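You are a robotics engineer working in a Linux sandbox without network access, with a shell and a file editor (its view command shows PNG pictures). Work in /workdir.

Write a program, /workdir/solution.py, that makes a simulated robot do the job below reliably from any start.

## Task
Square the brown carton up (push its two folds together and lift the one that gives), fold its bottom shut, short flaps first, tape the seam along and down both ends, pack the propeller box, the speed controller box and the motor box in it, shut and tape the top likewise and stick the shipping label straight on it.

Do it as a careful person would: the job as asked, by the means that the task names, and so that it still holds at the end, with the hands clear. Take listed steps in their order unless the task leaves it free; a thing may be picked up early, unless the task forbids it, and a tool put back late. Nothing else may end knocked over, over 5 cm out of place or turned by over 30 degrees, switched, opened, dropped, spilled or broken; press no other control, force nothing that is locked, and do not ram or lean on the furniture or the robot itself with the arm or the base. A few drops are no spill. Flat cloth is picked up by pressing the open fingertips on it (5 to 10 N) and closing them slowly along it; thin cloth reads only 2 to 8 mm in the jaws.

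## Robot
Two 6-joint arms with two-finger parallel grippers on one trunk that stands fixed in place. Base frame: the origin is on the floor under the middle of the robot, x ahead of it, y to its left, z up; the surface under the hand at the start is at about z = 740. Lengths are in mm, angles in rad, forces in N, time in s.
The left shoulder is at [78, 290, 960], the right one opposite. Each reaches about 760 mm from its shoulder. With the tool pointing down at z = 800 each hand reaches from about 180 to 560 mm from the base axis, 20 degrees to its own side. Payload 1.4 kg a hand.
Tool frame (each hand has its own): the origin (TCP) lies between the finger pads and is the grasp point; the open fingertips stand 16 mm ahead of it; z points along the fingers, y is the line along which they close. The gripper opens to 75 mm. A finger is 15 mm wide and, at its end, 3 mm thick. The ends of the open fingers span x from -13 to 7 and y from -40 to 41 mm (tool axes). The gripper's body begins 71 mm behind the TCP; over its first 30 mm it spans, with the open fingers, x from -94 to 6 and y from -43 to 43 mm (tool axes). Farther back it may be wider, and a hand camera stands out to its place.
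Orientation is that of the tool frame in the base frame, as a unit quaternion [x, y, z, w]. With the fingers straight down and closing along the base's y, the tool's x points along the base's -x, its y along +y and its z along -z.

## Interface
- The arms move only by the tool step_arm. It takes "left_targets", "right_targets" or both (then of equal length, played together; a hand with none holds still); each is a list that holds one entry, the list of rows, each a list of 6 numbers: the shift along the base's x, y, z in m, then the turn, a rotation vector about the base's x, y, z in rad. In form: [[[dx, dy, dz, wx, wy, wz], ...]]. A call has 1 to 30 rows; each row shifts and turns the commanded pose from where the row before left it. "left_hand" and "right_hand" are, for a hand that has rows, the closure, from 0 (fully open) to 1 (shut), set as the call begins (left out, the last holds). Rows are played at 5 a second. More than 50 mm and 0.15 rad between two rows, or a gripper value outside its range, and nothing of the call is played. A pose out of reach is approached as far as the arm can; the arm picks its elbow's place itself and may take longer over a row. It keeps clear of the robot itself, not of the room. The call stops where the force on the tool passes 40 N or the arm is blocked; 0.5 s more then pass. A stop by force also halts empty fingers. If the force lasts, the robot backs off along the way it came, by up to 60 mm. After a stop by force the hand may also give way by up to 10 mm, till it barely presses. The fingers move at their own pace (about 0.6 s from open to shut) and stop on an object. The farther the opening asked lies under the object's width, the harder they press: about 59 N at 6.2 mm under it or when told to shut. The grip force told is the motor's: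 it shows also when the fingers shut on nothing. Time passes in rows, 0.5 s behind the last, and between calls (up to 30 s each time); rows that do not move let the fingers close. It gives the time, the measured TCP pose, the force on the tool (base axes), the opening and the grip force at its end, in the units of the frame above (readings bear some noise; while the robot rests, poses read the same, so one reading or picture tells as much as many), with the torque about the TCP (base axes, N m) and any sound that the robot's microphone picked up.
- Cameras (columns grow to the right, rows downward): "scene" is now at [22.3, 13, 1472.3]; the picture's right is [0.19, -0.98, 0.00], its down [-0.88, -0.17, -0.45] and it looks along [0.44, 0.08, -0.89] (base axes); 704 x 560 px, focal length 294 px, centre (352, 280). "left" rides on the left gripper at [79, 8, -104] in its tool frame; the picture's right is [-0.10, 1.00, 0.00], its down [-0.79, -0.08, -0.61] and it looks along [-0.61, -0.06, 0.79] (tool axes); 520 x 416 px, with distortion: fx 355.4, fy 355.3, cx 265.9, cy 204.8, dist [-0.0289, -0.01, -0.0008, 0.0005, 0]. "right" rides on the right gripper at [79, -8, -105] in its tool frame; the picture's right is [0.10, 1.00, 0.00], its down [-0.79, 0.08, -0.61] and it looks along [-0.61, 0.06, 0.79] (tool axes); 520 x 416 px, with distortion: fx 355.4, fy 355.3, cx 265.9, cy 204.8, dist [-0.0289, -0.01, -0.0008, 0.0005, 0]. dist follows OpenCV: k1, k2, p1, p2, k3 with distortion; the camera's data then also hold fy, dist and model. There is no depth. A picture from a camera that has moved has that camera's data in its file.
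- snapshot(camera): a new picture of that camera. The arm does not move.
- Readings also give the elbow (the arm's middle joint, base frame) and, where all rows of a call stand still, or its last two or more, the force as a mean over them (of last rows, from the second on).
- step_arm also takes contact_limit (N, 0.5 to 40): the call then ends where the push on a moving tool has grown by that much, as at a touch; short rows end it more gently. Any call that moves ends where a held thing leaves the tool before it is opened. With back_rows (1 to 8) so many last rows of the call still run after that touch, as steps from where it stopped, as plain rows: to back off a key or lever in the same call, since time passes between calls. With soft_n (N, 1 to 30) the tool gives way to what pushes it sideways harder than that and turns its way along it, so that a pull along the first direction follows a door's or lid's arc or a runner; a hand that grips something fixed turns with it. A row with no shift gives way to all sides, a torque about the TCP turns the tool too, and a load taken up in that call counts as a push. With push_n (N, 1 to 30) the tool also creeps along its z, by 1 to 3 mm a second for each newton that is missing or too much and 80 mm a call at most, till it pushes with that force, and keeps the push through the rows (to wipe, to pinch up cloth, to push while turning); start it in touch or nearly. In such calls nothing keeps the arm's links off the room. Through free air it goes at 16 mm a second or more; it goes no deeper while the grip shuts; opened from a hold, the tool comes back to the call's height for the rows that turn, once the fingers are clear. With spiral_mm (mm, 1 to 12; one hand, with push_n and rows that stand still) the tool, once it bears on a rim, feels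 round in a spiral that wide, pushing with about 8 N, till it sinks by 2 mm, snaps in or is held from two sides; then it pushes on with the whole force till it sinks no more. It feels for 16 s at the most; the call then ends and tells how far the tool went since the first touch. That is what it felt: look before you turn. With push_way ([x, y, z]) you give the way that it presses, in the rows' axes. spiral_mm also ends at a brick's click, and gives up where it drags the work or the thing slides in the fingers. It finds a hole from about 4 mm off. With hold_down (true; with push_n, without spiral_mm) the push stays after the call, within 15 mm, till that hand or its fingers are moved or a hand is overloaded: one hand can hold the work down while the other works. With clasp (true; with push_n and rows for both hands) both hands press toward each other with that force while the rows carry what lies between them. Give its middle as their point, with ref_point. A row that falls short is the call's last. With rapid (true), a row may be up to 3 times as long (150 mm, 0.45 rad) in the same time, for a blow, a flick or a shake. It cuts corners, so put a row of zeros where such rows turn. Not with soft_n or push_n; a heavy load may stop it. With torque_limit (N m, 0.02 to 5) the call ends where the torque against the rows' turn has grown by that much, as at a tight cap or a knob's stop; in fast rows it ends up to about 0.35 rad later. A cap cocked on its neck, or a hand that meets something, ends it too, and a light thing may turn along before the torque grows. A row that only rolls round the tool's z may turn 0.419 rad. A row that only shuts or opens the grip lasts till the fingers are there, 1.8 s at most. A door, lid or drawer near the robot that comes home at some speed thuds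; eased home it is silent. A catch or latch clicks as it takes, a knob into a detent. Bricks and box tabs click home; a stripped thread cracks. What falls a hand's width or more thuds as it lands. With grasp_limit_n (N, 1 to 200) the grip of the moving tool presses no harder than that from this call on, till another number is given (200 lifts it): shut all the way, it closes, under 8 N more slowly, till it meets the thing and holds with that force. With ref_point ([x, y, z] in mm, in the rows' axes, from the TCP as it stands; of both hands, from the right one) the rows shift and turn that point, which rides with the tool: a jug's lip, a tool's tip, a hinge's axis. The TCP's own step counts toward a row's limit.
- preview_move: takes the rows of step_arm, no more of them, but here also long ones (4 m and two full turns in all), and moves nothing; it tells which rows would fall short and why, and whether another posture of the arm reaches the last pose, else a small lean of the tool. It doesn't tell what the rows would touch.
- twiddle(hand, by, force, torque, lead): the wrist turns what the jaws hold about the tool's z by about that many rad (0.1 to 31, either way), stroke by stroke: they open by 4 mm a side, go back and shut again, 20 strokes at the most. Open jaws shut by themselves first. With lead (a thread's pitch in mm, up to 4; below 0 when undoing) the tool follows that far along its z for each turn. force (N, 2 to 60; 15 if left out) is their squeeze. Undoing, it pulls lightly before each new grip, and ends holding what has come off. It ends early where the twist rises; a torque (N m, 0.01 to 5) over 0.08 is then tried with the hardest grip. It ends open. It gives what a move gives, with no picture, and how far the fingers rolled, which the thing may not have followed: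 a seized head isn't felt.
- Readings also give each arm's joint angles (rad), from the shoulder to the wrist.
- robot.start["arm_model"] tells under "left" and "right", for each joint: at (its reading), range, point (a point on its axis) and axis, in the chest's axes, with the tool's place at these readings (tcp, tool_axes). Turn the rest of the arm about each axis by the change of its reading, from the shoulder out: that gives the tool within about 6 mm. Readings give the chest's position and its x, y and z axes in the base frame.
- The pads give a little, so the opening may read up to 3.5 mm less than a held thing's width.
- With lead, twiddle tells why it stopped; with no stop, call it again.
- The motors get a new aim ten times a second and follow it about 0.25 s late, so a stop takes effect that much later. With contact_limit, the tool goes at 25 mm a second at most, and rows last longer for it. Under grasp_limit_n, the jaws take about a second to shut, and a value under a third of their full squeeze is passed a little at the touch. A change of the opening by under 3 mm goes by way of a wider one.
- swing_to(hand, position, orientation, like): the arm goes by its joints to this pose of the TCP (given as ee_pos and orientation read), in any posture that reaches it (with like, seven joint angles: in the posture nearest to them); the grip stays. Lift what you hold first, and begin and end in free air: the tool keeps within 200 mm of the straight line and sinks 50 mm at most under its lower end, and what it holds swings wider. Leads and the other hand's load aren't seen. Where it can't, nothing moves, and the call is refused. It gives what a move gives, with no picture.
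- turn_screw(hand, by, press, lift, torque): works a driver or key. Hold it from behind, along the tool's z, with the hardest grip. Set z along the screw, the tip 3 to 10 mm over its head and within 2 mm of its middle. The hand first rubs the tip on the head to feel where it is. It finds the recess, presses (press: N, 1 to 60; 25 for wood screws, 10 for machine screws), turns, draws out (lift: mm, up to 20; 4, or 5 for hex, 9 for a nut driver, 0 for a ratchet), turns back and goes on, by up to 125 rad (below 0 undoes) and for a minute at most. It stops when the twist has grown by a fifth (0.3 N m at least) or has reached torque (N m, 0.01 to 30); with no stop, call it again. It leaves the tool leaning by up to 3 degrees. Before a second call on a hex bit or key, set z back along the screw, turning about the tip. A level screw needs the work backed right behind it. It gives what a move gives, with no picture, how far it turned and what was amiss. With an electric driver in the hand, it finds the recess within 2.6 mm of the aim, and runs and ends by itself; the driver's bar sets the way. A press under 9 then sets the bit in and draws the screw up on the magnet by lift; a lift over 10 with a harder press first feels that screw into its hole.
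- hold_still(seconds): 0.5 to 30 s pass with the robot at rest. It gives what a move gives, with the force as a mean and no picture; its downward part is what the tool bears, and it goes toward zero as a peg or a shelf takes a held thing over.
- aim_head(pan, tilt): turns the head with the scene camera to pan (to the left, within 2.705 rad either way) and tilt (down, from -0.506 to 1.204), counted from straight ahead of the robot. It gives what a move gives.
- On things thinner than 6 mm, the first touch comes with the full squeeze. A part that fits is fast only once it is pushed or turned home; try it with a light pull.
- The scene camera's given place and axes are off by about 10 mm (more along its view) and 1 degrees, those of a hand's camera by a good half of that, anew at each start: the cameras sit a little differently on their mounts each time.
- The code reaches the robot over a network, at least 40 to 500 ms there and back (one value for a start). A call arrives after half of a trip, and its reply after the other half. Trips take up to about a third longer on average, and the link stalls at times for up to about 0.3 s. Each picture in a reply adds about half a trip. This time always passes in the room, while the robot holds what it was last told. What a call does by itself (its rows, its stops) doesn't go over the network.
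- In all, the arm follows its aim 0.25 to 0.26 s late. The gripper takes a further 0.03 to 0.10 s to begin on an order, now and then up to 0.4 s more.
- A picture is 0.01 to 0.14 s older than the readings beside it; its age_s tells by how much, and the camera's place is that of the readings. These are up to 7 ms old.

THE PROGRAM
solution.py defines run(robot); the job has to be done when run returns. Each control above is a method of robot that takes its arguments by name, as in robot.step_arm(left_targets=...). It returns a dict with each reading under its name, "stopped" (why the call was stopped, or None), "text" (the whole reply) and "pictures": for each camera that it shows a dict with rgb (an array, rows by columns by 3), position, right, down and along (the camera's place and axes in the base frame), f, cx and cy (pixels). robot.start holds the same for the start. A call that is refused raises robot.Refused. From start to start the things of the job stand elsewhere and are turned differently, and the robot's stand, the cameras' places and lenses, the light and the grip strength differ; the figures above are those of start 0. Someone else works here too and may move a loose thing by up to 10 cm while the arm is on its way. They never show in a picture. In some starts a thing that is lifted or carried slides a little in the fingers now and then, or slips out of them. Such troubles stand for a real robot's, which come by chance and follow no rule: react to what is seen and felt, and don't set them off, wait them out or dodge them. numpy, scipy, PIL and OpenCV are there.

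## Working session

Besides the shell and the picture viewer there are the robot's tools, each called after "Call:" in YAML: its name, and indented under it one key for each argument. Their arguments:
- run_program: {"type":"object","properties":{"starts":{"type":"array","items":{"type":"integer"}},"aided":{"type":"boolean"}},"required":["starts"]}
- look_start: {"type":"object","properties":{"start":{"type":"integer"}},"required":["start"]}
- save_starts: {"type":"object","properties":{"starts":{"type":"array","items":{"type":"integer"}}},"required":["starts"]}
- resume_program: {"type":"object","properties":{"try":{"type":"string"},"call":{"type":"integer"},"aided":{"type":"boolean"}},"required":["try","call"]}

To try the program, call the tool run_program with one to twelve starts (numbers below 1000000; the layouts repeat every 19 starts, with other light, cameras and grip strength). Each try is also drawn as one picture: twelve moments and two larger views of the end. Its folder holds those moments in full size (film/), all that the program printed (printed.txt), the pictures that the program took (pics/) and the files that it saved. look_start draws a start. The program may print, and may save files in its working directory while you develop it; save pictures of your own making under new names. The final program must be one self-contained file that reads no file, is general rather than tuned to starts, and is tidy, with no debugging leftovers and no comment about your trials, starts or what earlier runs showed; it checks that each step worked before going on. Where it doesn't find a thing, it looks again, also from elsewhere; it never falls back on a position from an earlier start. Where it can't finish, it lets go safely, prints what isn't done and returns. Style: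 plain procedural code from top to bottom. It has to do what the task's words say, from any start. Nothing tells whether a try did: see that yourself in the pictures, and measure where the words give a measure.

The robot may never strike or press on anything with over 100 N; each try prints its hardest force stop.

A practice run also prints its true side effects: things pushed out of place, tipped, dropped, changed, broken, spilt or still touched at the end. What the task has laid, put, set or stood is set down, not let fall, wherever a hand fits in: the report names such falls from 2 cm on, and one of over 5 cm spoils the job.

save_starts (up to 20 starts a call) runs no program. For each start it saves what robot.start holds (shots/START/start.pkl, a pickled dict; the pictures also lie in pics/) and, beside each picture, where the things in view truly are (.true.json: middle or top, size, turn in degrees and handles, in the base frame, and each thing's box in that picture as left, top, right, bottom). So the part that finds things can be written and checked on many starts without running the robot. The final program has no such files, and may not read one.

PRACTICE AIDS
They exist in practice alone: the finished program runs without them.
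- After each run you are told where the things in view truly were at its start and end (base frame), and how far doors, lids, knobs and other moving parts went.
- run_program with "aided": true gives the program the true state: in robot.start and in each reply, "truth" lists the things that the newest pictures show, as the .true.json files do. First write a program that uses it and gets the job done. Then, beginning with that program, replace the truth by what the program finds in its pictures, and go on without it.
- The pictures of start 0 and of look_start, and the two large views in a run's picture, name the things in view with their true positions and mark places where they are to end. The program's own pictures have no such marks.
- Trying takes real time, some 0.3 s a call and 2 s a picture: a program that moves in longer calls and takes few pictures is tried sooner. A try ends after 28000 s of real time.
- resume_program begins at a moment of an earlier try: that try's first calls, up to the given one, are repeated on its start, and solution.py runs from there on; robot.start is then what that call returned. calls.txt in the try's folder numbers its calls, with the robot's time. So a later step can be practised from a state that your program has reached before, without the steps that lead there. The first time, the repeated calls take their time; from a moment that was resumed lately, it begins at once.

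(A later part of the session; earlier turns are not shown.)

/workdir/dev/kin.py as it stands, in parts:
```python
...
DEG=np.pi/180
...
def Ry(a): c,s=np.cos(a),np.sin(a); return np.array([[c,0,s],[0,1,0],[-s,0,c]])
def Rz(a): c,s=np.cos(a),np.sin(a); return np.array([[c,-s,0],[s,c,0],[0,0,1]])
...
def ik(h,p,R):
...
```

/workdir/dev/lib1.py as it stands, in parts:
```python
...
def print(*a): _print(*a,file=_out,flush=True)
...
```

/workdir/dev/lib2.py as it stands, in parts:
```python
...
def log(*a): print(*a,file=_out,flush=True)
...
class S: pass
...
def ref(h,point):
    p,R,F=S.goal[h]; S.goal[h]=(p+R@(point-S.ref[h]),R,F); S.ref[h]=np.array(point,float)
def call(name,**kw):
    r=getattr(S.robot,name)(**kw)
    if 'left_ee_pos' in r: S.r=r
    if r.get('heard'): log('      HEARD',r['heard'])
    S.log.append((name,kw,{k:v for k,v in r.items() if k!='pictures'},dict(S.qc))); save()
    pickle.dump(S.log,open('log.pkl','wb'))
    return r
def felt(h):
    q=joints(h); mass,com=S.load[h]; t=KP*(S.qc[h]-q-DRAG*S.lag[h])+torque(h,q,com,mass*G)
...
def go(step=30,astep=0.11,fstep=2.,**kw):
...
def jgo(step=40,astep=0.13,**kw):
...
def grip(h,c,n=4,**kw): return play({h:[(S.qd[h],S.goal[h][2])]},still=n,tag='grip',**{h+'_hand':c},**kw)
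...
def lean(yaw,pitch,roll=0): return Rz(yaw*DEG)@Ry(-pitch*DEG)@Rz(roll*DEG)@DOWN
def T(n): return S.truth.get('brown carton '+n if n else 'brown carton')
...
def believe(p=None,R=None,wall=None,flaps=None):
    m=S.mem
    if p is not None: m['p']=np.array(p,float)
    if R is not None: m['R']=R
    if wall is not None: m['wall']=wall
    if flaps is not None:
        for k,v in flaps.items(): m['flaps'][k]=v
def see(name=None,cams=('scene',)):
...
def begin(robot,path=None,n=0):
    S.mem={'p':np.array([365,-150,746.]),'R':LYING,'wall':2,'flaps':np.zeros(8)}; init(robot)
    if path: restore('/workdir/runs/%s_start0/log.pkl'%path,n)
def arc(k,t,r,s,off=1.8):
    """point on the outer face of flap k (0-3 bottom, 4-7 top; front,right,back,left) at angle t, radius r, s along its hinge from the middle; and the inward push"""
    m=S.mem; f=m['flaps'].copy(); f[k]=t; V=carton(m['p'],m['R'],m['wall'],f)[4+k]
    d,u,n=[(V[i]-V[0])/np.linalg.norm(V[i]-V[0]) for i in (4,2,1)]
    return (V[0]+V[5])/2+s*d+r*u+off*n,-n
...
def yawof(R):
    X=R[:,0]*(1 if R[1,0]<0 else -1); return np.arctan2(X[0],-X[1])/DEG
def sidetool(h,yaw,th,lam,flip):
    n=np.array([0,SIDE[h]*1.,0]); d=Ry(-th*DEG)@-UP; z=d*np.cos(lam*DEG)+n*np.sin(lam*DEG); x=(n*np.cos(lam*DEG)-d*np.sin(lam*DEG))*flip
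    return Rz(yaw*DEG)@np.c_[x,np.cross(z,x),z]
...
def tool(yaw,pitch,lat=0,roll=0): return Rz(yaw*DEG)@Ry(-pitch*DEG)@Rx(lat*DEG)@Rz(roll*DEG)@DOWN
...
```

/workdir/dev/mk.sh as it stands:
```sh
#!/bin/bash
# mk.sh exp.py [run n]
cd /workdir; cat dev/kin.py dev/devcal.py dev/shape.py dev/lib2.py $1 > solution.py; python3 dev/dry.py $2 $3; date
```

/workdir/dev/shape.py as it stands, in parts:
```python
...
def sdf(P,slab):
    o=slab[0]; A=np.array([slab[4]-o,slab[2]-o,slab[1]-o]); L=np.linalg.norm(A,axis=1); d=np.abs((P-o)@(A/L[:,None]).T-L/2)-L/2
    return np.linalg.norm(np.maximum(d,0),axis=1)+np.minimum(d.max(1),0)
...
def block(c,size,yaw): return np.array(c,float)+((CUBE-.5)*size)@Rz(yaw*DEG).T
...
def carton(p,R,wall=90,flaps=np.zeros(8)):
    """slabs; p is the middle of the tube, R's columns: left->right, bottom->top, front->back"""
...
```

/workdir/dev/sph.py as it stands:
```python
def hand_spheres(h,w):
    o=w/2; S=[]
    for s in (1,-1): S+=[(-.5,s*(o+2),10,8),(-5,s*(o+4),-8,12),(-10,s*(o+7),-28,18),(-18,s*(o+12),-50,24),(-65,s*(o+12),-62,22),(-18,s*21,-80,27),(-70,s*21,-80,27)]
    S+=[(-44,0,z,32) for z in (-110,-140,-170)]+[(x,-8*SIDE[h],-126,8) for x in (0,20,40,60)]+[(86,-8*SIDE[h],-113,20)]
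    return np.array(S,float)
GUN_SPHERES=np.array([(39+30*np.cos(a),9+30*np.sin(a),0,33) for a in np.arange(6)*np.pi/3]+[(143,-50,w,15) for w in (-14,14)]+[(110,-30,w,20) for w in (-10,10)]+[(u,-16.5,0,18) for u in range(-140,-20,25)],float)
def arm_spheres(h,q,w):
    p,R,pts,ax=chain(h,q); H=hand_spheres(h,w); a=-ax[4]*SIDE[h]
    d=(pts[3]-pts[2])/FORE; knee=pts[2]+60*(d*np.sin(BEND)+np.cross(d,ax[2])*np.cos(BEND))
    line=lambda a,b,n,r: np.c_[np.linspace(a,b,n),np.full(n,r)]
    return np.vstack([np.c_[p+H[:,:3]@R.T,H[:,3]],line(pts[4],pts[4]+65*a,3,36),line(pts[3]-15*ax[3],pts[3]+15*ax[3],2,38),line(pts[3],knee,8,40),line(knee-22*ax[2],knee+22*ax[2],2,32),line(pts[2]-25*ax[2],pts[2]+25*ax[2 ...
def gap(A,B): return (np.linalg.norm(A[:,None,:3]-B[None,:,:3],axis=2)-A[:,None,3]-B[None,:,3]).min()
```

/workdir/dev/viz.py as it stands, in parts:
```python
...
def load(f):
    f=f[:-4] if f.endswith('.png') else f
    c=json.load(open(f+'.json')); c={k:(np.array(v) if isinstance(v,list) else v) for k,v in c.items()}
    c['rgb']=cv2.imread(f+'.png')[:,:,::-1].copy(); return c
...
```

```bash
cd /workdir && cat dev/maps.py | head -30; python3 dev/maps.py; cat dev/edge.py dev/cal2.py dev/cal1.py dev/viz.py
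```

```text
import sys; sys.path.insert(0,'/workdir/dev')
from viz import *
ims=[]
s=0.33
for st in range(19):
    c=load(f'shots/{st}/pics/000_scene.png')
    im=ortho(c,740,50,900,-850,550,s,0)
    T={}
    for cam in ('scene','left','right'):
        for t in json.load(open(f'shots/{st}/pics/000_{cam}.true.json'))['things']: T[t['name']]=t
    px=lambda p:(int((550-p[1])*s),int((900-p[0])*s))
    row=[]
    for n,t in T.items():
        if 'size' not in t or 'inside' in n: continue
        a=np.radians(t['yaw']); u=np.array([np.cos(a),np.sin(a)]); v=np.array([-u[1],u[0]]); c0=np.array(t['centre'][:2]); L,W=t['size'][:2]
        if n=='brown carton': c0=c0+70*u; L,W=350,238
        cv2.polylines(im,[np.array([px(c0+i*L/2*u+j*W/2*v) for i,j in((1,1),(1,-1),(-1,-1),(-1,1))])],True,(0,255,0),1)
        if any(k in n for k in('carton','feeder','gun')): row.append('%s(%d,%d,%d)'%(n.split()[-1][:4],*c0,t['yaw']))
    for h in(300,-300): cv2.circle(im,px((60,h)),int(525*s),(255,0,0),1)
    for x in(200,400,600): im[px((x,0))[1],::5]=(0,255,255)
    for y in(-400,-200,0,200): im[::5,px((0,y))[0]]=(0,255,255)
    cv2.putText(im,str(st),(3,14),0,0.5,(0,0,255),2); ims.append(im); print(st,*sorted(row))
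ims.append(ims[0]*0)
cv2.imwrite('/tmp/maps.png',np.vstack([np.hstack(ims[i:i+4]) for i in range(0,20,4)]))
0 cart(365,-150,-90) feed(501,150,-90) leaf(699,-150,-90)
1 cart(492,-209,-93) feed(583,205,-93) gun(538,-473,-13)
2 feed(551,100,-90) gun(439,-491,10) leaf(749,-200,-90)
3 cart(389,-251,-90) feed(620,76,-83) leaf(712,-230,-84)
4 feed(509,48,-74) gun(401,-543,11) leaf(719,-277,-87)
5 cart(444,-201,-120) feed(586,96,-84) gun(413,-485,13)
6 cart(366,-179,-50) feed(413,86,-68) leaf(673,-95,-94)
7 cart(365,-300,-90) feed(501,0,-90) gun(389,-591,10)
8 cart(388,-131,-62) feed(572,156,-112)
9 cart(331,-268,-115) feed(528,56,-65)
10 cart(338,-285,-97) feed(498,16,-77) gun(450,-567,3)
11 cart(486,-193,-86) feed(530,139,-81)
12 cart(397,-257,-72) feed(467,165,-107) gun(445,-522,10)
13 cart(365,-250,-90) feed(501,50,-90) leaf(699,-250,-90)
14 cart(452,-342,-74) gun(484,-592,23)
15 cart(465,-250,-90) feed(601,50,-90) gun(489,-541,10)
16 feed(504,32,-92) leaf(742,-222,-99)
17 cart(433,-106,-93) feed(601,150,-90) gun(489,-441,10)
18 cart(450,-270,-99) feed(511,68,-74)
import numpy as np, cv2
from scipy.optimize import least_squares
from kin import *
from viz import load, project, ray, onplane
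def rv(R): return Rot.from_matrix(R).as_rotvec()
def rm(w): return Rot.from_rotvec(w).as_matrix()
CUBE=np.array([[x,y,z] for x in (0,1) for y in (0,1) for z in (0,1)],float)
EDGES=np.array([(a,b) for a in range(8) for b in range(a) if np.abs(CUBE[a]-CUBE[b]).sum()==1])
def slab(o,a,b,c): return np.array(o,float)+CUBE@np.array([a,b,c],float)
def carton_slabs(open_=2*DEG,flaps=np.zeros(8),T=3.6,FL=71.6,FS=71.6,IN=3.0):
    """frame: origin in the middle of the front wall's inner face, X left->right, Y bottom->top, Z inward."""
    e=np.array([140*np.cos(open_),0,140*np.sin(open_)]); A=np.array([-105.,0,0]); B=-A; Y=np.array([0,1.,0])
    out=[]; fl=[]
    for k,(p,q) in enumerate(((A,B),(B,B+e),(B+e,A+e),(A+e,A))):
        d=(q-p)/np.linalg.norm(q-p); n=np.cross(Y,d); H=44 if k%2 else 48
        out.append(slab(p-H*Y,q-p,2*H*Y,T*n))
        for j,s in enumerate((-1,1)):
            a=flaps[4*j+k]; u=s*Y*np.cos(a)-n*np.sin(a); w=n*np.cos(a)+s*Y*np.sin(a)
            fl.append(slab(p+IN*d+s*H*Y+T/2*n-T/2*w,q-p-2*IN*d,u*(FS if k%2 else FL),T*w))
    return np.array(out+fl[0::2]+fl[1::2])
def outline(c,slabs,gap=7):
    """silhouette samples: slab index, weights of its corners, outward image normal"""
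    uv=project(c,slabs); h,w=c['rgb'].shape[:2]; mask=np.zeros((2*h,2*w),np.uint8)
    for s in uv: cv2.fillConvexPoly(mask,np.round(cv2.convexHull(((s+.25)*2).astype(np.float32))*16).astype(np.int32),1,shift=4)
    mask=cv2.morphologyEx(mask,cv2.MORPH_CLOSE,np.ones((3,3)))
    I,Wt,N=[],[],[]
    for i,s in enumerate(uv):
        hull=cv2.convexHull(s.astype(np.float32),returnPoints=False)[:,0]; mid=s.mean(0)
        for a,b in zip(hull,np.roll(hull,1)):
            d=s[b]-s[a]; l=np.linalg.norm(d); m=int(l/gap)
            if m<1: continue
            n=np.array([d[1],-d[0]])/l; n*=np.sign(n@(s[a]-mid)); t=(np.arange(m)+.5)/m
            wt=np.zeros((m,8)); wt[:,a]=1-t; wt[:,b]=t
            I+=[i]*m; Wt.append(wt); N+=[n]*m
    I,Wt,N=np.array(I),np.vstack(Wt),np.array(N)
    p=project(c,np.einsum('nk,nkj->nj',Wt,slabs[I])); ok=(p>3).all(1)&(p<[w-4,h-4]).all(1)
    for d in (1.0,2.5,5):
        x=np.clip(np.round((p+d*N+.25)*2).astype(int),0,[2*w-1,2*h-1]); ok&=mask[x[:,1],x[:,0]]==0
    return I[ok],Wt[ok],N[ok],p[ok]
def prep(c):
    im=c['rgb'].astype(np.float32); s=im[::4,::4].reshape(-1,3); l=s.sum(1)
    ch=np.log((s[:,[0,2]]+4)/(s[:,1:2]+4)); ok=(l>np.percentile(l,60))&(np.abs(ch[:,0]-ch[:,1])<0.3)
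    white=np.median(s[ok],0); c['im']=im/white
def find_edges(c,p,N,reach):
    t=np.arange(-reach-4,reach+4.1,.5); q=(p[:,None]+t[None,:,None]*N[:,None]).astype(np.float32)
    v=cv2.remap(c['im'],q[...,0],q[...,1],cv2.INTER_LINEAR,borderValue=0)
    v=cv2.GaussianBlur(v,(5,1),1.0,sigmaY=0.01)
    br=(v[...,0]-v[...,2])/(v[...,0]+v[...,2]+.1); lum=v[...,2]
    g=lum[:,9:-7]-lum[:,7:-9]
    inside=np.maximum(br[:,2:-14],br[:,:-16]); ok=(inside>.13)&(inside<.42)&(np.abs(br[:,14:-2])<.09)&(lum[:,14:-2]>.45)
    sc=np.where(ok,g,0)*(1-.5*np.abs(t[8:-8])/reach); k=np.clip(sc.argmax(1),1,sc.shape[1]-2); r=np.arange(len(p))
    a,b,d=g[r,k-1],g[r,k],g[r,k+1]; off=np.clip(.5*(a-d)/np.minimum(a-2*b+d,-1e-6),-1,1)
    return p+(t[8:-8][k]+.5*off)[:,None]*N,sc[r,k]>.05
def moved(c,x):
    R=rm(x[3:]); d=dict(c); d['position']=c['position']+x[:3]
    for k in ('right','down','along'): d[k]=R@c[k]
    return d
import sys,pickle,glob,json; sys.path.insert(0,'dev')
from edge import *
np.set_printoptions(precision=2,suppress=True,linewidth=200)
D=pickle.load(open('/tmp/cal.pkl','rb'))
def grav(h,q):
    p,R,pts,ax=chain(h,q)
    ms=[(1.24,(pts[1]+pts[2])/2,2),(0.85,(pts[2]+pts[3])/2,3),(0.46,(pts[3]+pts[4])/2,4),(0.35,pts[4],5),(0.75,pts[4]+70*R[:,2],6)]
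    t=np.zeros(6)
    for m,c,n in ms: t[:n]+=(np.cross(c-pts[:n],[0,0,-9.81*m])*ax[:n]).sum(1)/1000
    return t
def run_fit(run,use,verbose=True):
    items=[(nm,d) for (r,nm),d in D.items() if r==run and nm!='s0']
    a,yaw=items[0][1]['carton']
    for nm,d in items:
        h='left' if nm[0]=='l' else 'right'; d['h']=h; q=q6(d['r'][h+'_joint angles']); d['q']=q; d['g']=grav(h,q)
        p,R=fk(h,q); c=d['c']; d['mount']=(R.T@(c['position']-p),R.T@np.c_[c['right'],c['down'],c['along']])
        d['dq']=q-ik(h,*d['cmd'][h])[0]
    sig={'off':[1.5*DEG]*6,'cam':[5]*3+[.6*DEG]*3,'flex':[.002]*3+[.03]*3,'lash':[DEG]*6,'dq':[.5]*6,'base':[5]*3+[DEG]*3,'gain':[.02]*6,'f':[.02,5,5],'play':[.3*DEG]*6,'len':[2.]*5,'bias':[1.001]}
    keys=[k for k in sig if k in use]; sg=np.concatenate([sig[k] for k in keys]); n=len(sg)
    def unpack(x):
        o={};i=0
        for k in sig:
            if k in use: o[k]=x[i:i+len(sig[k])]*sig[k]; i+=len(sig[k])
            else: o[k]=np.zeros(len(sig[k]))
        return o
    def f(x,split=False):
        sl=carton_slabs(FL=71.6+x[3],FS=71.6+x[4],IN=3+x[5])@Rz(yaw+x[2]*.3*DEG).T+[a[0]+x[0]*.3,a[1]+x[1]*.3,743.6]
        M={'left':unpack(x[6:6+n]),'right':unpack(x[6+n:])}; res=[]
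        for nm,d in items:
            m=M[d['h']]; q=d['q']+m['off']+m['flex']*d['g']+m['lash']*np.tanh(d['g']/.1)+m['dq']*d['dq']+m['play']*np.tanh(d['dq']/(.05*DEG))*np.exp(-(d['g']/.15)**2)+m['gain']*(d['q']-[0,0,1.5,.7,1.57,0])
            p,R,pts,_=chain(d['h'],q); p=p+R@m['len'][:3]+(pts[2]-pts[1])/264*m['len'][3]+(pts[3]-pts[2])/252*m['len'][4]; Rb=rm(m['base'][3:]); b=np.array([60,-300*SIDE[d['h']],960]); p=Rb@(p-b)+b+m['base'][:3]; R=Rb@R
            c=dict(d['c']); c['position']=p+R@(d['mount'][0]+m['cam'][:3]); c['right'],c['down'],c['along']=(R@rm(m['cam'][3:])@d['mount'][1]).T
            c['f']*=1+m['f'][0]; c['fy']*=1+m['f'][0]; c['cx']+=m['f'][1]; c['cy']+=m['f'][2]
            res.append(((project(c,np.einsum('nk,nkj->nj',d['W'],sl[d['I']]))-d['e'])*d['N']).sum(1)+m['bias'][0])
        if split: return res
        return np.r_[np.concatenate(res)/4,x]
    s=least_squares(f,np.zeros(6+2*n),loss='linear'); r=f(s.x,True)
    print(run[-6:],use,'rms L %.2f R %.2f'%(np.concatenate(r[:16]).std(),np.concatenate(r[16:]).std()),s.x[:6])
    if verbose:
        print('   ',np.array([np.sqrt((a**2).mean()) for a in r]).round(1).tolist())
        for h,x in (('L',s.x[6:6+n]),('R',s.x[6+n:])):
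            m=unpack(x); print('   ',h,*['%s %s'%(k,m[k]/np.where(np.array(sig[k])<1,DEG,1) if k not in('dq','gain','f') else m[k]) for k in keys])
if __name__=='__main__':
  for run in sorted({r for r,_ in D}):
    b=['off','cam','play','bias']
    run_fit(run,b)
    for k in ('flex','lash','base','gain','len','f'): run_fit(run,b+[k],False)
    run_fit(run,b+['flex','lash','base','gain'])
import sys,pickle,glob,json; sys.path.insert(0,'dev')
from edge import *
np.set_printoptions(precision=1,suppress=True,linewidth=200)
def place(slabs,c,yaw): return slabs@Rz(yaw).T+np.array([c[0],c[1],743.6])
out={}
for run in sorted(glob.glob('runs/007*')):
    L=pickle.load(open(f'{run}/log.pkl','rb')); T={t['name']:t for t in L[0][2]['truth']}
    a=np.array(T['brown carton']['centre']); b=np.array(T['brown carton back wall']['centre']); yaw=T['brown carton']['yaw']*DEG
    sl=place(carton_slabs(),a,yaw); snaps=[(i,l) for i,l in enumerate(L) if l[0]=='snapshot']
    names=['s0']+['l%02d'%k for k in range(16)]+['r%02d'%k for k in range(16)]
    for nm,(i,l) in zip(names,snaps):
        c=load(f'{run}/{nm}'); prep(c); x=np.zeros(6)
        for reach in (40,25,12,5,3,3):
            if nm=='s0': reach=max(3,reach/3)
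            I,W,N,p=outline(moved(c,x),sl,7 if nm!='s0' else 3); e,ok=find_edges(c,p,N,reach); P=np.einsum('nk,nkj->nj',W,sl[I])[ok]; e=e[ok]; N=N[ok]
            f=lambda x: np.r_[((project(moved(c,x),P)-e)*N).sum(1),x[:3]/40,x[3:]/.15]
            s=least_squares(f,x,loss='soft_l1',f_scale=reach/8,x_scale=[1,1,1,.003,.003,.003]); x=s.x
        res=f(x)[:-6]
        j=i
        while L[j][0] not in('step_arm','hold_still'): j-=1
        out[run,nm]=dict(c={k:v for k,v in c.items() if k not in('rgb','im')},x=x,W=W[ok],I=I[ok],e=e,N=N,r=L[j][2],cmd=L[j][3],carton=(a,yaw))
        if nm=='s0' or res.std()>.7: print(nm,x[:3],x[3:]/DEG,ok.sum(),len(ok),'%.2f'%res.std())
pickle.dump(out,open('/tmp/cal.pkl','wb'))
import numpy as np, cv2, json, sys
def load(f):
    f=f[:-4] if f.endswith('.png') else f
    c=json.load(open(f+'.json')); c={k:(np.array(v) if isinstance(v,list) else v) for k,v in c.items()}
    c['rgb']=cv2.imread(f+'.png')[:,:,::-1].copy(); return c
def project(c,P):
    P=np.asarray(P,float)-c['position']
    z=P@c['along']; x=P@c['right']/z; y=P@c['down']/z
    if 'dist' in c:
        k1,k2,p1,p2,k3=c['dist']; r2=np.minimum(x*x+y*y,2); g=1+k1*r2+k2*r2*r2
        x,y=x*g+2*p1*x*y+p2*(r2+2*x*x),y*g+p1*(r2+2*y*y)+2*p2*x*y
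    return np.stack([c['f']*x+c['cx'],c.get('fy',c['f'])*y+c['cy']],-1)
def ray(c,uv):
    uv=np.asarray(uv,float); x0=(uv[...,0]-c['cx'])/c['f']; y0=(uv[...,1]-c['cy'])/c.get('fy',c['f']); x,y=x0,y0
    if 'dist' in c:
        k1,k2,p1,p2,k3=c['dist']
        for _ in range(5):
            r2=x*x+y*y; g=1+k1*r2+k2*r2*r2
            x,y=(x0-2*p1*x*y-p2*(r2+2*x*x))/g,(y0-p1*(r2+2*y*y)-2*p2*x*y)/g
    return x[...,None]*c['right']+y[...,None]*c['down']+c['along']
def onplane(c,uv,z):
    d=ray(c,uv); return c['position']+d*((z-c['position'][2])/d[...,2])[...,None]
def ortho(c,z,x0,x1,y0,y1,s=2,grid=50):
    xs=np.arange(x1,x0,-1/s); ys=np.arange(y1,y0,-1/s)
    X,Y=np.meshgrid(xs,ys,indexing='ij'); uv=project(c,np.stack([X,Y,X*0+z],-1)).astype(np.float32)
    im=cv2.remap(c['rgb'][:,:,::-1].copy(),uv[...,0],uv[...,1],cv2.INTER_CUBIC)
    if grid:
        for x in range(int(np.ceil(x0/grid))*grid,int(x1),grid):
            r=int((x1-x)*s); im[min(r,len(im)-1),::4]=(255,255,0); cv2.putText(im,str(x),(0,r-2),0,0.4,(255,0,0),1)
        for y in range(int(np.ceil(y0/grid))*grid,int(y1),grid):
            r=int((y1-y)*s); im[::4,min(r,im.shape[1]-1)]=(255,255,0); cv2.putText(im,str(y),(r+2,12),0,0.4,(255,0,0),1)
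    return im
```

View /tmp/maps.png

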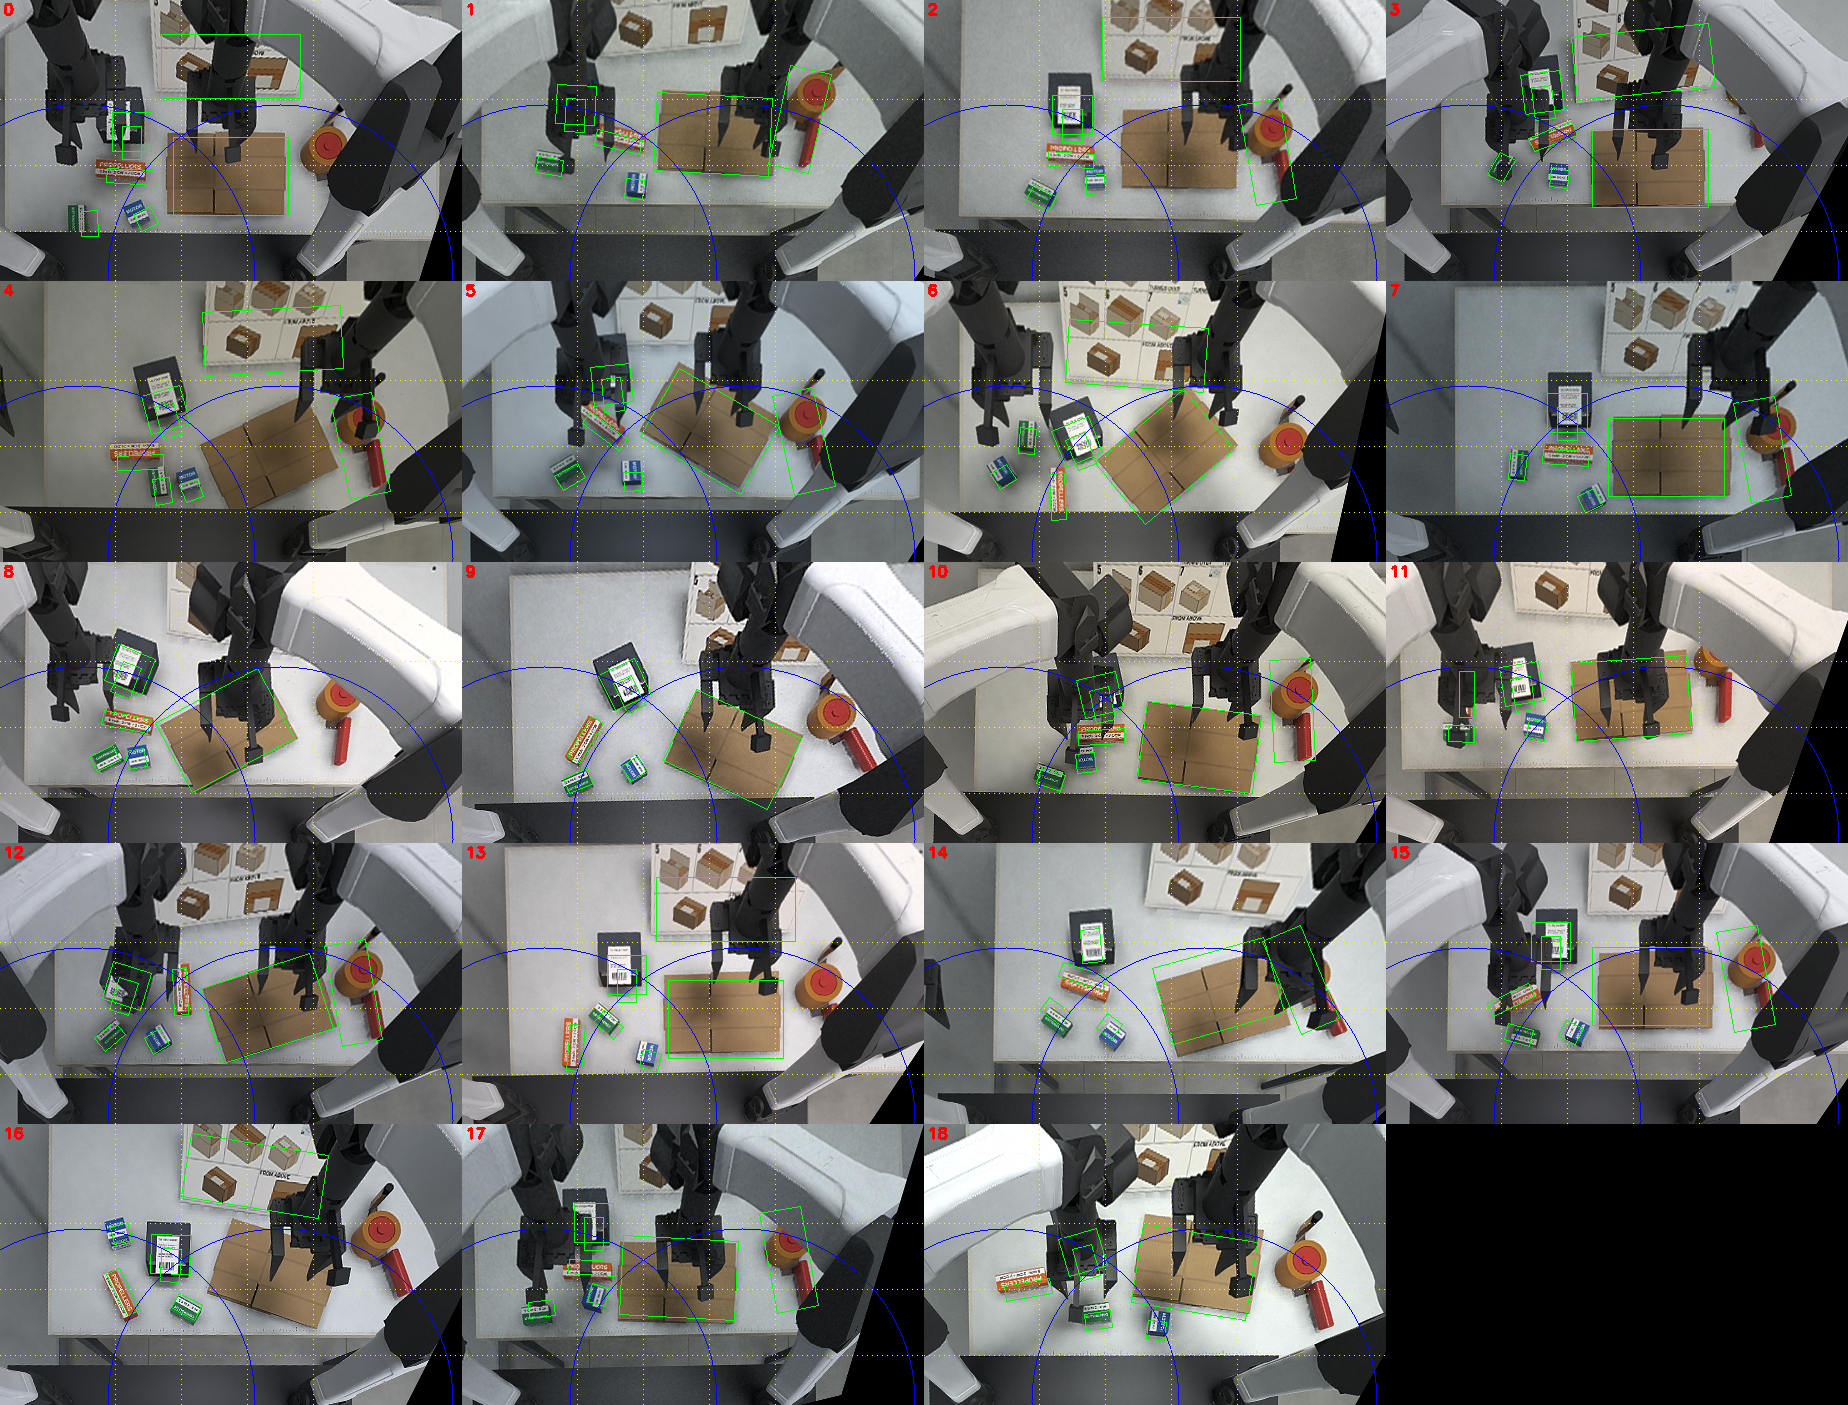

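```bash
cd /workdir
python3 - <<'E'
s=open('dev/lib2.py').read()
s=s.replace("    if r.get('heard'): log('      HEARD',r['heard'])\n","    if r.get('heard'): log('      HEARD',r['heard'])\n    for l in r.get('text','').split('\\n'):\n        if 'out of reach' in l or 'leant' in l: log('      !!',l.replace('out of reach, approached as far as the arm can',''))\n")
s+='''
def lowest(p,R):
    m=S.mem; return carton(p,R,m['wall'],m['flaps'])[...,2].min()
def pinch(k,R,name=None):
    m=S.mem; ref('left',ZERO); t=m['flaps'][k]; c=arc(k,0,0,10)[0][1]>arc(k,0,0,0)[0][1]; p=arc(k,t,50,85 if c else -85,0)[0]
    jgo(left=(p-75*R[:,2],R),left_hand=.5); go(left=(p,R),step=10,still=2); grip('left',1); see(name)
    return m['R'].T@(p-m['p']),m['R'].T@R
def pinchturn(k,c1,yaw1,name='u',lam=74):
    m=S.mem; c0,R0=m['p'].copy(),m['R']; y0=yawof(R0); a,B=pinch(k,sidetool('left',y0,90,lam,-1),name+'0'); S.load['left']=(.085,B.T@-a)
    def body(t,gap):
        u=t/90; R=Rz((y0+(yaw1-y0)*u)*DEG)@Ry(t*DEG)@Rz(-y0*DEG)@R0; p=np.r_[c0[:2]+(np.array(c1)-c0[:2])*u,0]; p[2]=740+gap-lowest(p,R); return p,R
    def at(t,gap): p,R=body(t,gap); return p+R@a,R@B
    go(left=at(0,20),step=8,still=2); see(name+'1')
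    for t0 in (0,30,60):
        believe(*body(t0+30,20)); go(left=[at(t0+t,20) for t in (10,20,30)],step=15,astep=.07,jstep=.08); see(name+'%d'%(t0+30))
    believe(*body(90,0)); go(left=at(90,-3),step=5,still=2); S.load['left']=(0,ZERO); go(left=at(90,-1),still=1); see(); grip('left',.6)
    p,R,F=S.goal['left']; go(left=(p-70*R[:,2],),step=10); see(name+'e')
'''
open('dev/lib2.py','w').write(s)
E
cat > dev/e22.py <<'E'
def run(robot):
    begin(robot,'025',15); m=S.mem
    jgo(right=([400,-420,1000],lean(0,30)))
    pinchturn(2,(440,-130),12)
E
dev/mk.sh dev/e22.py 025 15; cat dev/e14.py dev/e11.py dev/e16.py
```

```text
call 2 {('l', 'propeller box'): (1, 'cam'), ('l', 'plate'): (-8, 'fore')}
call 3 {('l', 'plate'): (-8, 'j4'), ('l', 'left bottom flap'): (-2, 'fin-1')}
call 4 {('l', 'plate'): (-6, 'j4'), ('l', 'back bottom flap'): (-2, 'fin+1'), ('l', 'left bottom flap'): (-1, 'fin-1')}
call 5 {('l', 'plate'): (-4, 'j4')}
call 6 {('l', 'plate'): (2, 'j4'), ('l', 'back bottom flap'): (-2, 'fin+1'), ('l', 'left bottom flap'): (-1, 'fin-1')}
call 7 {('l', 'back bottom flap'): (-2, 'fin+1'), ('l', 'left bottom flap'): (-1, 'fin-1')}
call 11 {('l', 'left bottom flap'): (-2, 'fin-1')}
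   !! unreachable left -0.54 [  47.4   51.4  158.  -119.    63.7  -89.9] |   2     9  l [300. -13. 885.] e [ -26.3   35.4 -134.8] [25.2
   !! unreachable left -0.5 [  48.4   50.6  156.3 -116.4   64.7  -89.9] |   3    13  l [321. -85. 885.] e [  2.    0.8 -45.7] [9.7 6.1
   !! unreachable left -0.2 [ 53.7  46.5 143.6 -99.7  70.1 -89.8] |   5    17  l [321. -85. 906.] e [ -1.2   4.1 -31.4] [7.4 3.8
   !! unreachable left -0.05 [ 53.   37.5 145.  -91.   69.7 -87. ] |   6    22  l [372. -76. 995.] e [ 1.1 -3.5 22. ] [-2.5 -1.5 
time 37
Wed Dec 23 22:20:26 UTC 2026
def run(robot):
    begin(robot,'022',40); X=S.mem['R'][:,0]; up=np.array([0,0,1.]); A=S.mem['p']-105*X-70*(np.cos(114.5*DEG)*X+np.sin(114.5*DEG)*up); L=S.goal['left'][0]
    def C(t,r=140): return A+(210+r*np.cos(t*DEG))*X+r*np.sin(t*DEG)*up
    def bel(t): believe(p=(A+C(t))/2,wall=t)
    go(right=(C(114),None,-6*up),left=(L,None,1.*X-2*up),step=8); go(left=(L,)); go(left=[(L-40*X+[-30,0,35],),(L-120*X+[-80,0,180],)]); see('a0')
    for top in (135,148,158):
        for t in range(118,top,6): bel(t); go(right=(C(t),None,-np.interp(t,[115,135,160],[6,4.5,4])*up),step=8,still=0,quiet=True)
        bel(top); go(right=(C(top),None,-4.5*up),step=8,still=3); see('f%d'%top)
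        bel(100); go(right=[(C(t),None,-np.interp(t,[90,115,135],[4,4,3])*up) for t in range(top-6,99,-6)],step=12); 
        rest=2+.6*(top-10); bel(rest); go(right=[(C(t),None,-3*up) for t in np.linspace(100,rest,4)],step=12); see(); go(right=(C(rest),)); go(right=(C(rest)+15*up,),still=4); see('b%d'%top)
        A=S.mem['p']-105*X-70*(np.cos(S.mem['wall']*DEG)*X+np.sin(S.mem['wall']*DEG)*up); t=S.mem['wall']
        if top<158:
            go(right=(C(t),),step=5); go(right=(C(t),None,-7*up)); go(right=[(C(u),None,-7*up+2*np.cos(u*DEG+.4)*-X) for u in np.linspace(t,114,6)],step=8); see()
    go(right=(C(90)+60*X+60*up,),step=12,still=3); see('c')
def run(robot):
    begin(robot); call('aim_head',pan=-0.35,tilt=1.1)
    park_gun()
    for h in HANDS: ref(h,TIP)
    jgo(left=([355,45,800],lean(0,10)),right=([365,-345,800],lean(0,0)),left_hand=1,right_hand=1)
    go(left=([355,45,744],),right=([365,-345,743],),step=7,still=2)
    go(left=([355,28,744],None,[0,-2,0]),right=([365,-328,743],None,[0,2,0]),step=4,still=3)
    believe(p=[425,-230,746])
    go(left=([415,-52,744],lean(0,20),[.3,-2.3,0]),right=([425,-408,743],None,[.3,1.7,0]),step=8,still=3)
    go(left=([415,-40,745],),right=([425,-420,745],)); go(left=([410,-35,800],),right=([425,-425,800],))
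    see('a0'); c,R=S.mem['p'],S.mem['R']; X=R[:,0]; Yw=R@LYING.T; A=c-175*X; A[2]=743.7; up=np.array([0,0,1.]); base=A-3.7*up
    ref('left',TIP+[0,3,0]); ref('right',TIP-[0,6,0])
    jgo(left=(base-12*X+30*up,Yw@Rz(15*DEG)@RL(48)),right=(base+366*X+30*up,Yw@RR(45)),left_hand=1,right_hand=1-6/75)
    go(left=(base-12*X,),right=(base+366*X,),step=5)
    L=base-4*X
    go(left=(L,None,2*X-up),right=(base+358*X,None,-2*X-up),step=3,still=3); snap('left','l0'); snap('right','r0')
    go(left=(L,None,7*X-4*up),right=(None,None,-7*X-2*up),still=2); see(); snap('left','l1'); snap('right','r1')
    ref('right',TIP+[0,6,0])
    def C(t): return A+(210+140*np.cos(t*DEG))*X+140*np.sin(t*DEG)*up
    def to(t,F,**kw):
        d=A-C(t); d/=np.linalg.norm(d); believe(p=(A+C(t))/2,wall=t)
        go(left=(L,None,-F*(d@X)*X-4*up),right=(C(t),None,F*d),step=6,**kw)
    to(2,8); to(9,8)
    for F in (8,10,12,14,16,18):
        to(9,F,still=3); see()
        if S.mem['wall']>5 or DRY: break
    else: return
    for t,F in ((14,12),(20,9),(30,7),(60,6),(90,5),(110,5)):
        to(t,F,still=2); see('a%d'%t)
    believe(p=(A+C(90))/2,wall=90)
    go(right=(C(110),)); go(right=(C(110)+70*X+50*up,),step=8); go(left=(L-15*X+50*up,),step=8,still=3); see('b0')
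    go(left=(L-40*X+120*up,),right=(C(110)+90*X+60*up,lean(60,30,-60)),still=3); see('b1')
def run(robot):
    begin(robot,'030',20); m=S.mem; yaw=yawof(m['R'])-5; K={'left':3,'right':1}
    for h in HANDS: ref(h,MID)
    R={'left':endtool('left',yaw,33,3),'right':endtool('right',yaw,30,6)}
    def at(t,f=1,back=0,r=55): return {h:onflap(K[h],t,r,0,R[h],f*min(3,.3+2.2*t/90),back) for h in HANDS}
    def path(ts,**k): P=[at(t,**k) for t in ts]; believe(flaps={1:ts[-1],3:ts[-1]}); return {h:[p[h] for p in P] for h in HANDS}
    jgo(**{h:(g[0]+40*UP,g[1]) for h,g in at(0,0,25).items()},left_hand=1,right_hand=1); go(**at(0,0,12))
    for a,b in ((0,30),(30,60),(60,90),(90,120),(120,138)):
        go(**path(np.linspace(a,b,4)),step=6,still=2); see('f%d'%b)
    snap('left','l'); snap('right','r')
    go(**path(np.linspace(138,70,6),f=0),step=10,still=2); see('b')
```

```bash
cd /workdir && cat > /tmp/s3.py <<'E'
import os; os.chdir('/tmp/dry')
for f in ('kin','devcal','shape','lib2','sph'): exec(open('/workdir/dev/%s.py'%f).read())
PLATE=block([43,0,885],[226,806,20],0)
def clr(A,s): return (sdf(A[:,:3],s)-A[:,3]).min()
for yaw in (0,-20):
 for lam,th in ((74,90),(85,90),(74,80)):
  print('yaw',yaw,'lam',lam,'th',th)
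  for x in (400,450,500,550):
    row=[]
    for y in (-100,-150,-200,-250,-300,-350):
        R=sidetool('left',yaw,th,lam,-1); p=np.array([x,y,885.])+Rz(yaw*DEG)@[-98,85,0]; q,m=ik('left',p,R); row.append('%5.2f/%3d'%(m,clr(arm_spheres('left',q,30)[:-5],PLATE)))
    print('  ',x,*row)
E
python3 /tmp/s3.py
```

```text
yaw 0 lam 74 th 90
   400 -0.56/-41 -0.37/-35 -0.20/-30 -0.05/-25  0.11/-22  0.26/-19
   450 -0.38/  3 -0.24/  8 -0.10/ 13  0.04/ 17  0.18/ 20  0.33/ 23
   500 -0.22/ 49 -0.11/ 53  0.01/ 58  0.13/ 61  0.26/ 65  0.41/ 68
   550 -0.07/ 97  0.02/100  0.13/104  0.24/107  0.37/111  0.49/111
yaw 0 lam 85 th 90
   400 -0.50/-16 -0.34/-11 -0.19/ -5 -0.04/ -1  0.10/  2  0.25/  5
   450 -0.32/ 29 -0.20/ 33 -0.07/ 38  0.05/ 42  0.19/ 46  0.33/ 49
   500 -0.15/ 77 -0.06/ 80  0.05/ 84  0.16/ 88  0.29/ 91  0.43/ 94
   550  0.00/126  0.08/128  0.17/131  0.28/134  0.40/132  0.49/111
yaw 0 lam 74 th 80
   400 -0.41/-28 -0.24/-28 -0.08/-25  0.06/-22  0.20/-19  0.35/-16
   450 -0.24/  5 -0.11/ 10  0.01/ 15  0.14/ 19  0.27/ 22  0.42/ 25
   500 -0.08/ 51  0.01/ 55  0.12/ 59  0.24/ 63  0.36/ 67  0.50/ 70
   550  0.07/ 99  0.15/102  0.24/106  0.34/109  0.46/112  0.60/115
yaw -20 lam 74 th 90
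   400 -0.35/ 37 -0.25/ 41 -0.13/ 45 -0.01/ 49  0.11/ 53  0.25/ 57
   450 -0.17/ 86 -0.09/ 88 -0.00/ 92  0.10/ 95  0.22/ 99  0.35/102
   500 -0.01/135  0.06/137  0.14/140  0.23/143  0.34/141  0.47/124
   550  0.15/173  0.21/167  0.28/158  0.37/146  0.48/131  0.49/111
yaw -20 lam 85 th 90
   400 -0.23/ 69 -0.15/ 72 -0.05/ 75  0.06/ 79  0.17/ 83  0.30/ 86
   450 -0.07/118  0.00/120  0.08/123  0.18/126  0.29/129  0.42/129
   500 -0.00/167  0.11/169  0.22/161  0.31/150  0.40/136  0.47/117
   550 -0.03/168  0.07/161  0.17/152  0.26/140  0.34/123  0.41/100
yaw -20 lam 74 th 80
   400 -0.11/ 40 -0.06/ 43  0.02/ 47  0.12/ 51  0.23/ 55  0.36/ 58
   450  0.09/ 89  0.10/ 91  0.16/ 94  0.24/ 97  0.34/101  0.46/104
   500  0.22/139  0.26/140  0.30/142  0.37/144  0.47/147  0.58/133
   550  0.19/184  0.30/176  0.40/167  0.49/155  0.57/139  0.60/119
```

```bash
cd /workdir
python3 -c "
import cv2,numpy as np
a=[cv2.imread('runs/002_start0/feed%d.png'%i) for i in range(3)]+[cv2.imread('runs/003_start0/l%d.png'%i) for i in range(6)]
a=[(255*(x/255.)**.7).astype(np.uint8) for x in a]
cv2.imwrite('/tmp/a.png',np.vstack([np.hstack(a[:3]),np.hstack(a[3:6]),np.hstack(a[6:])]))
"
```

```text
(no output)
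```

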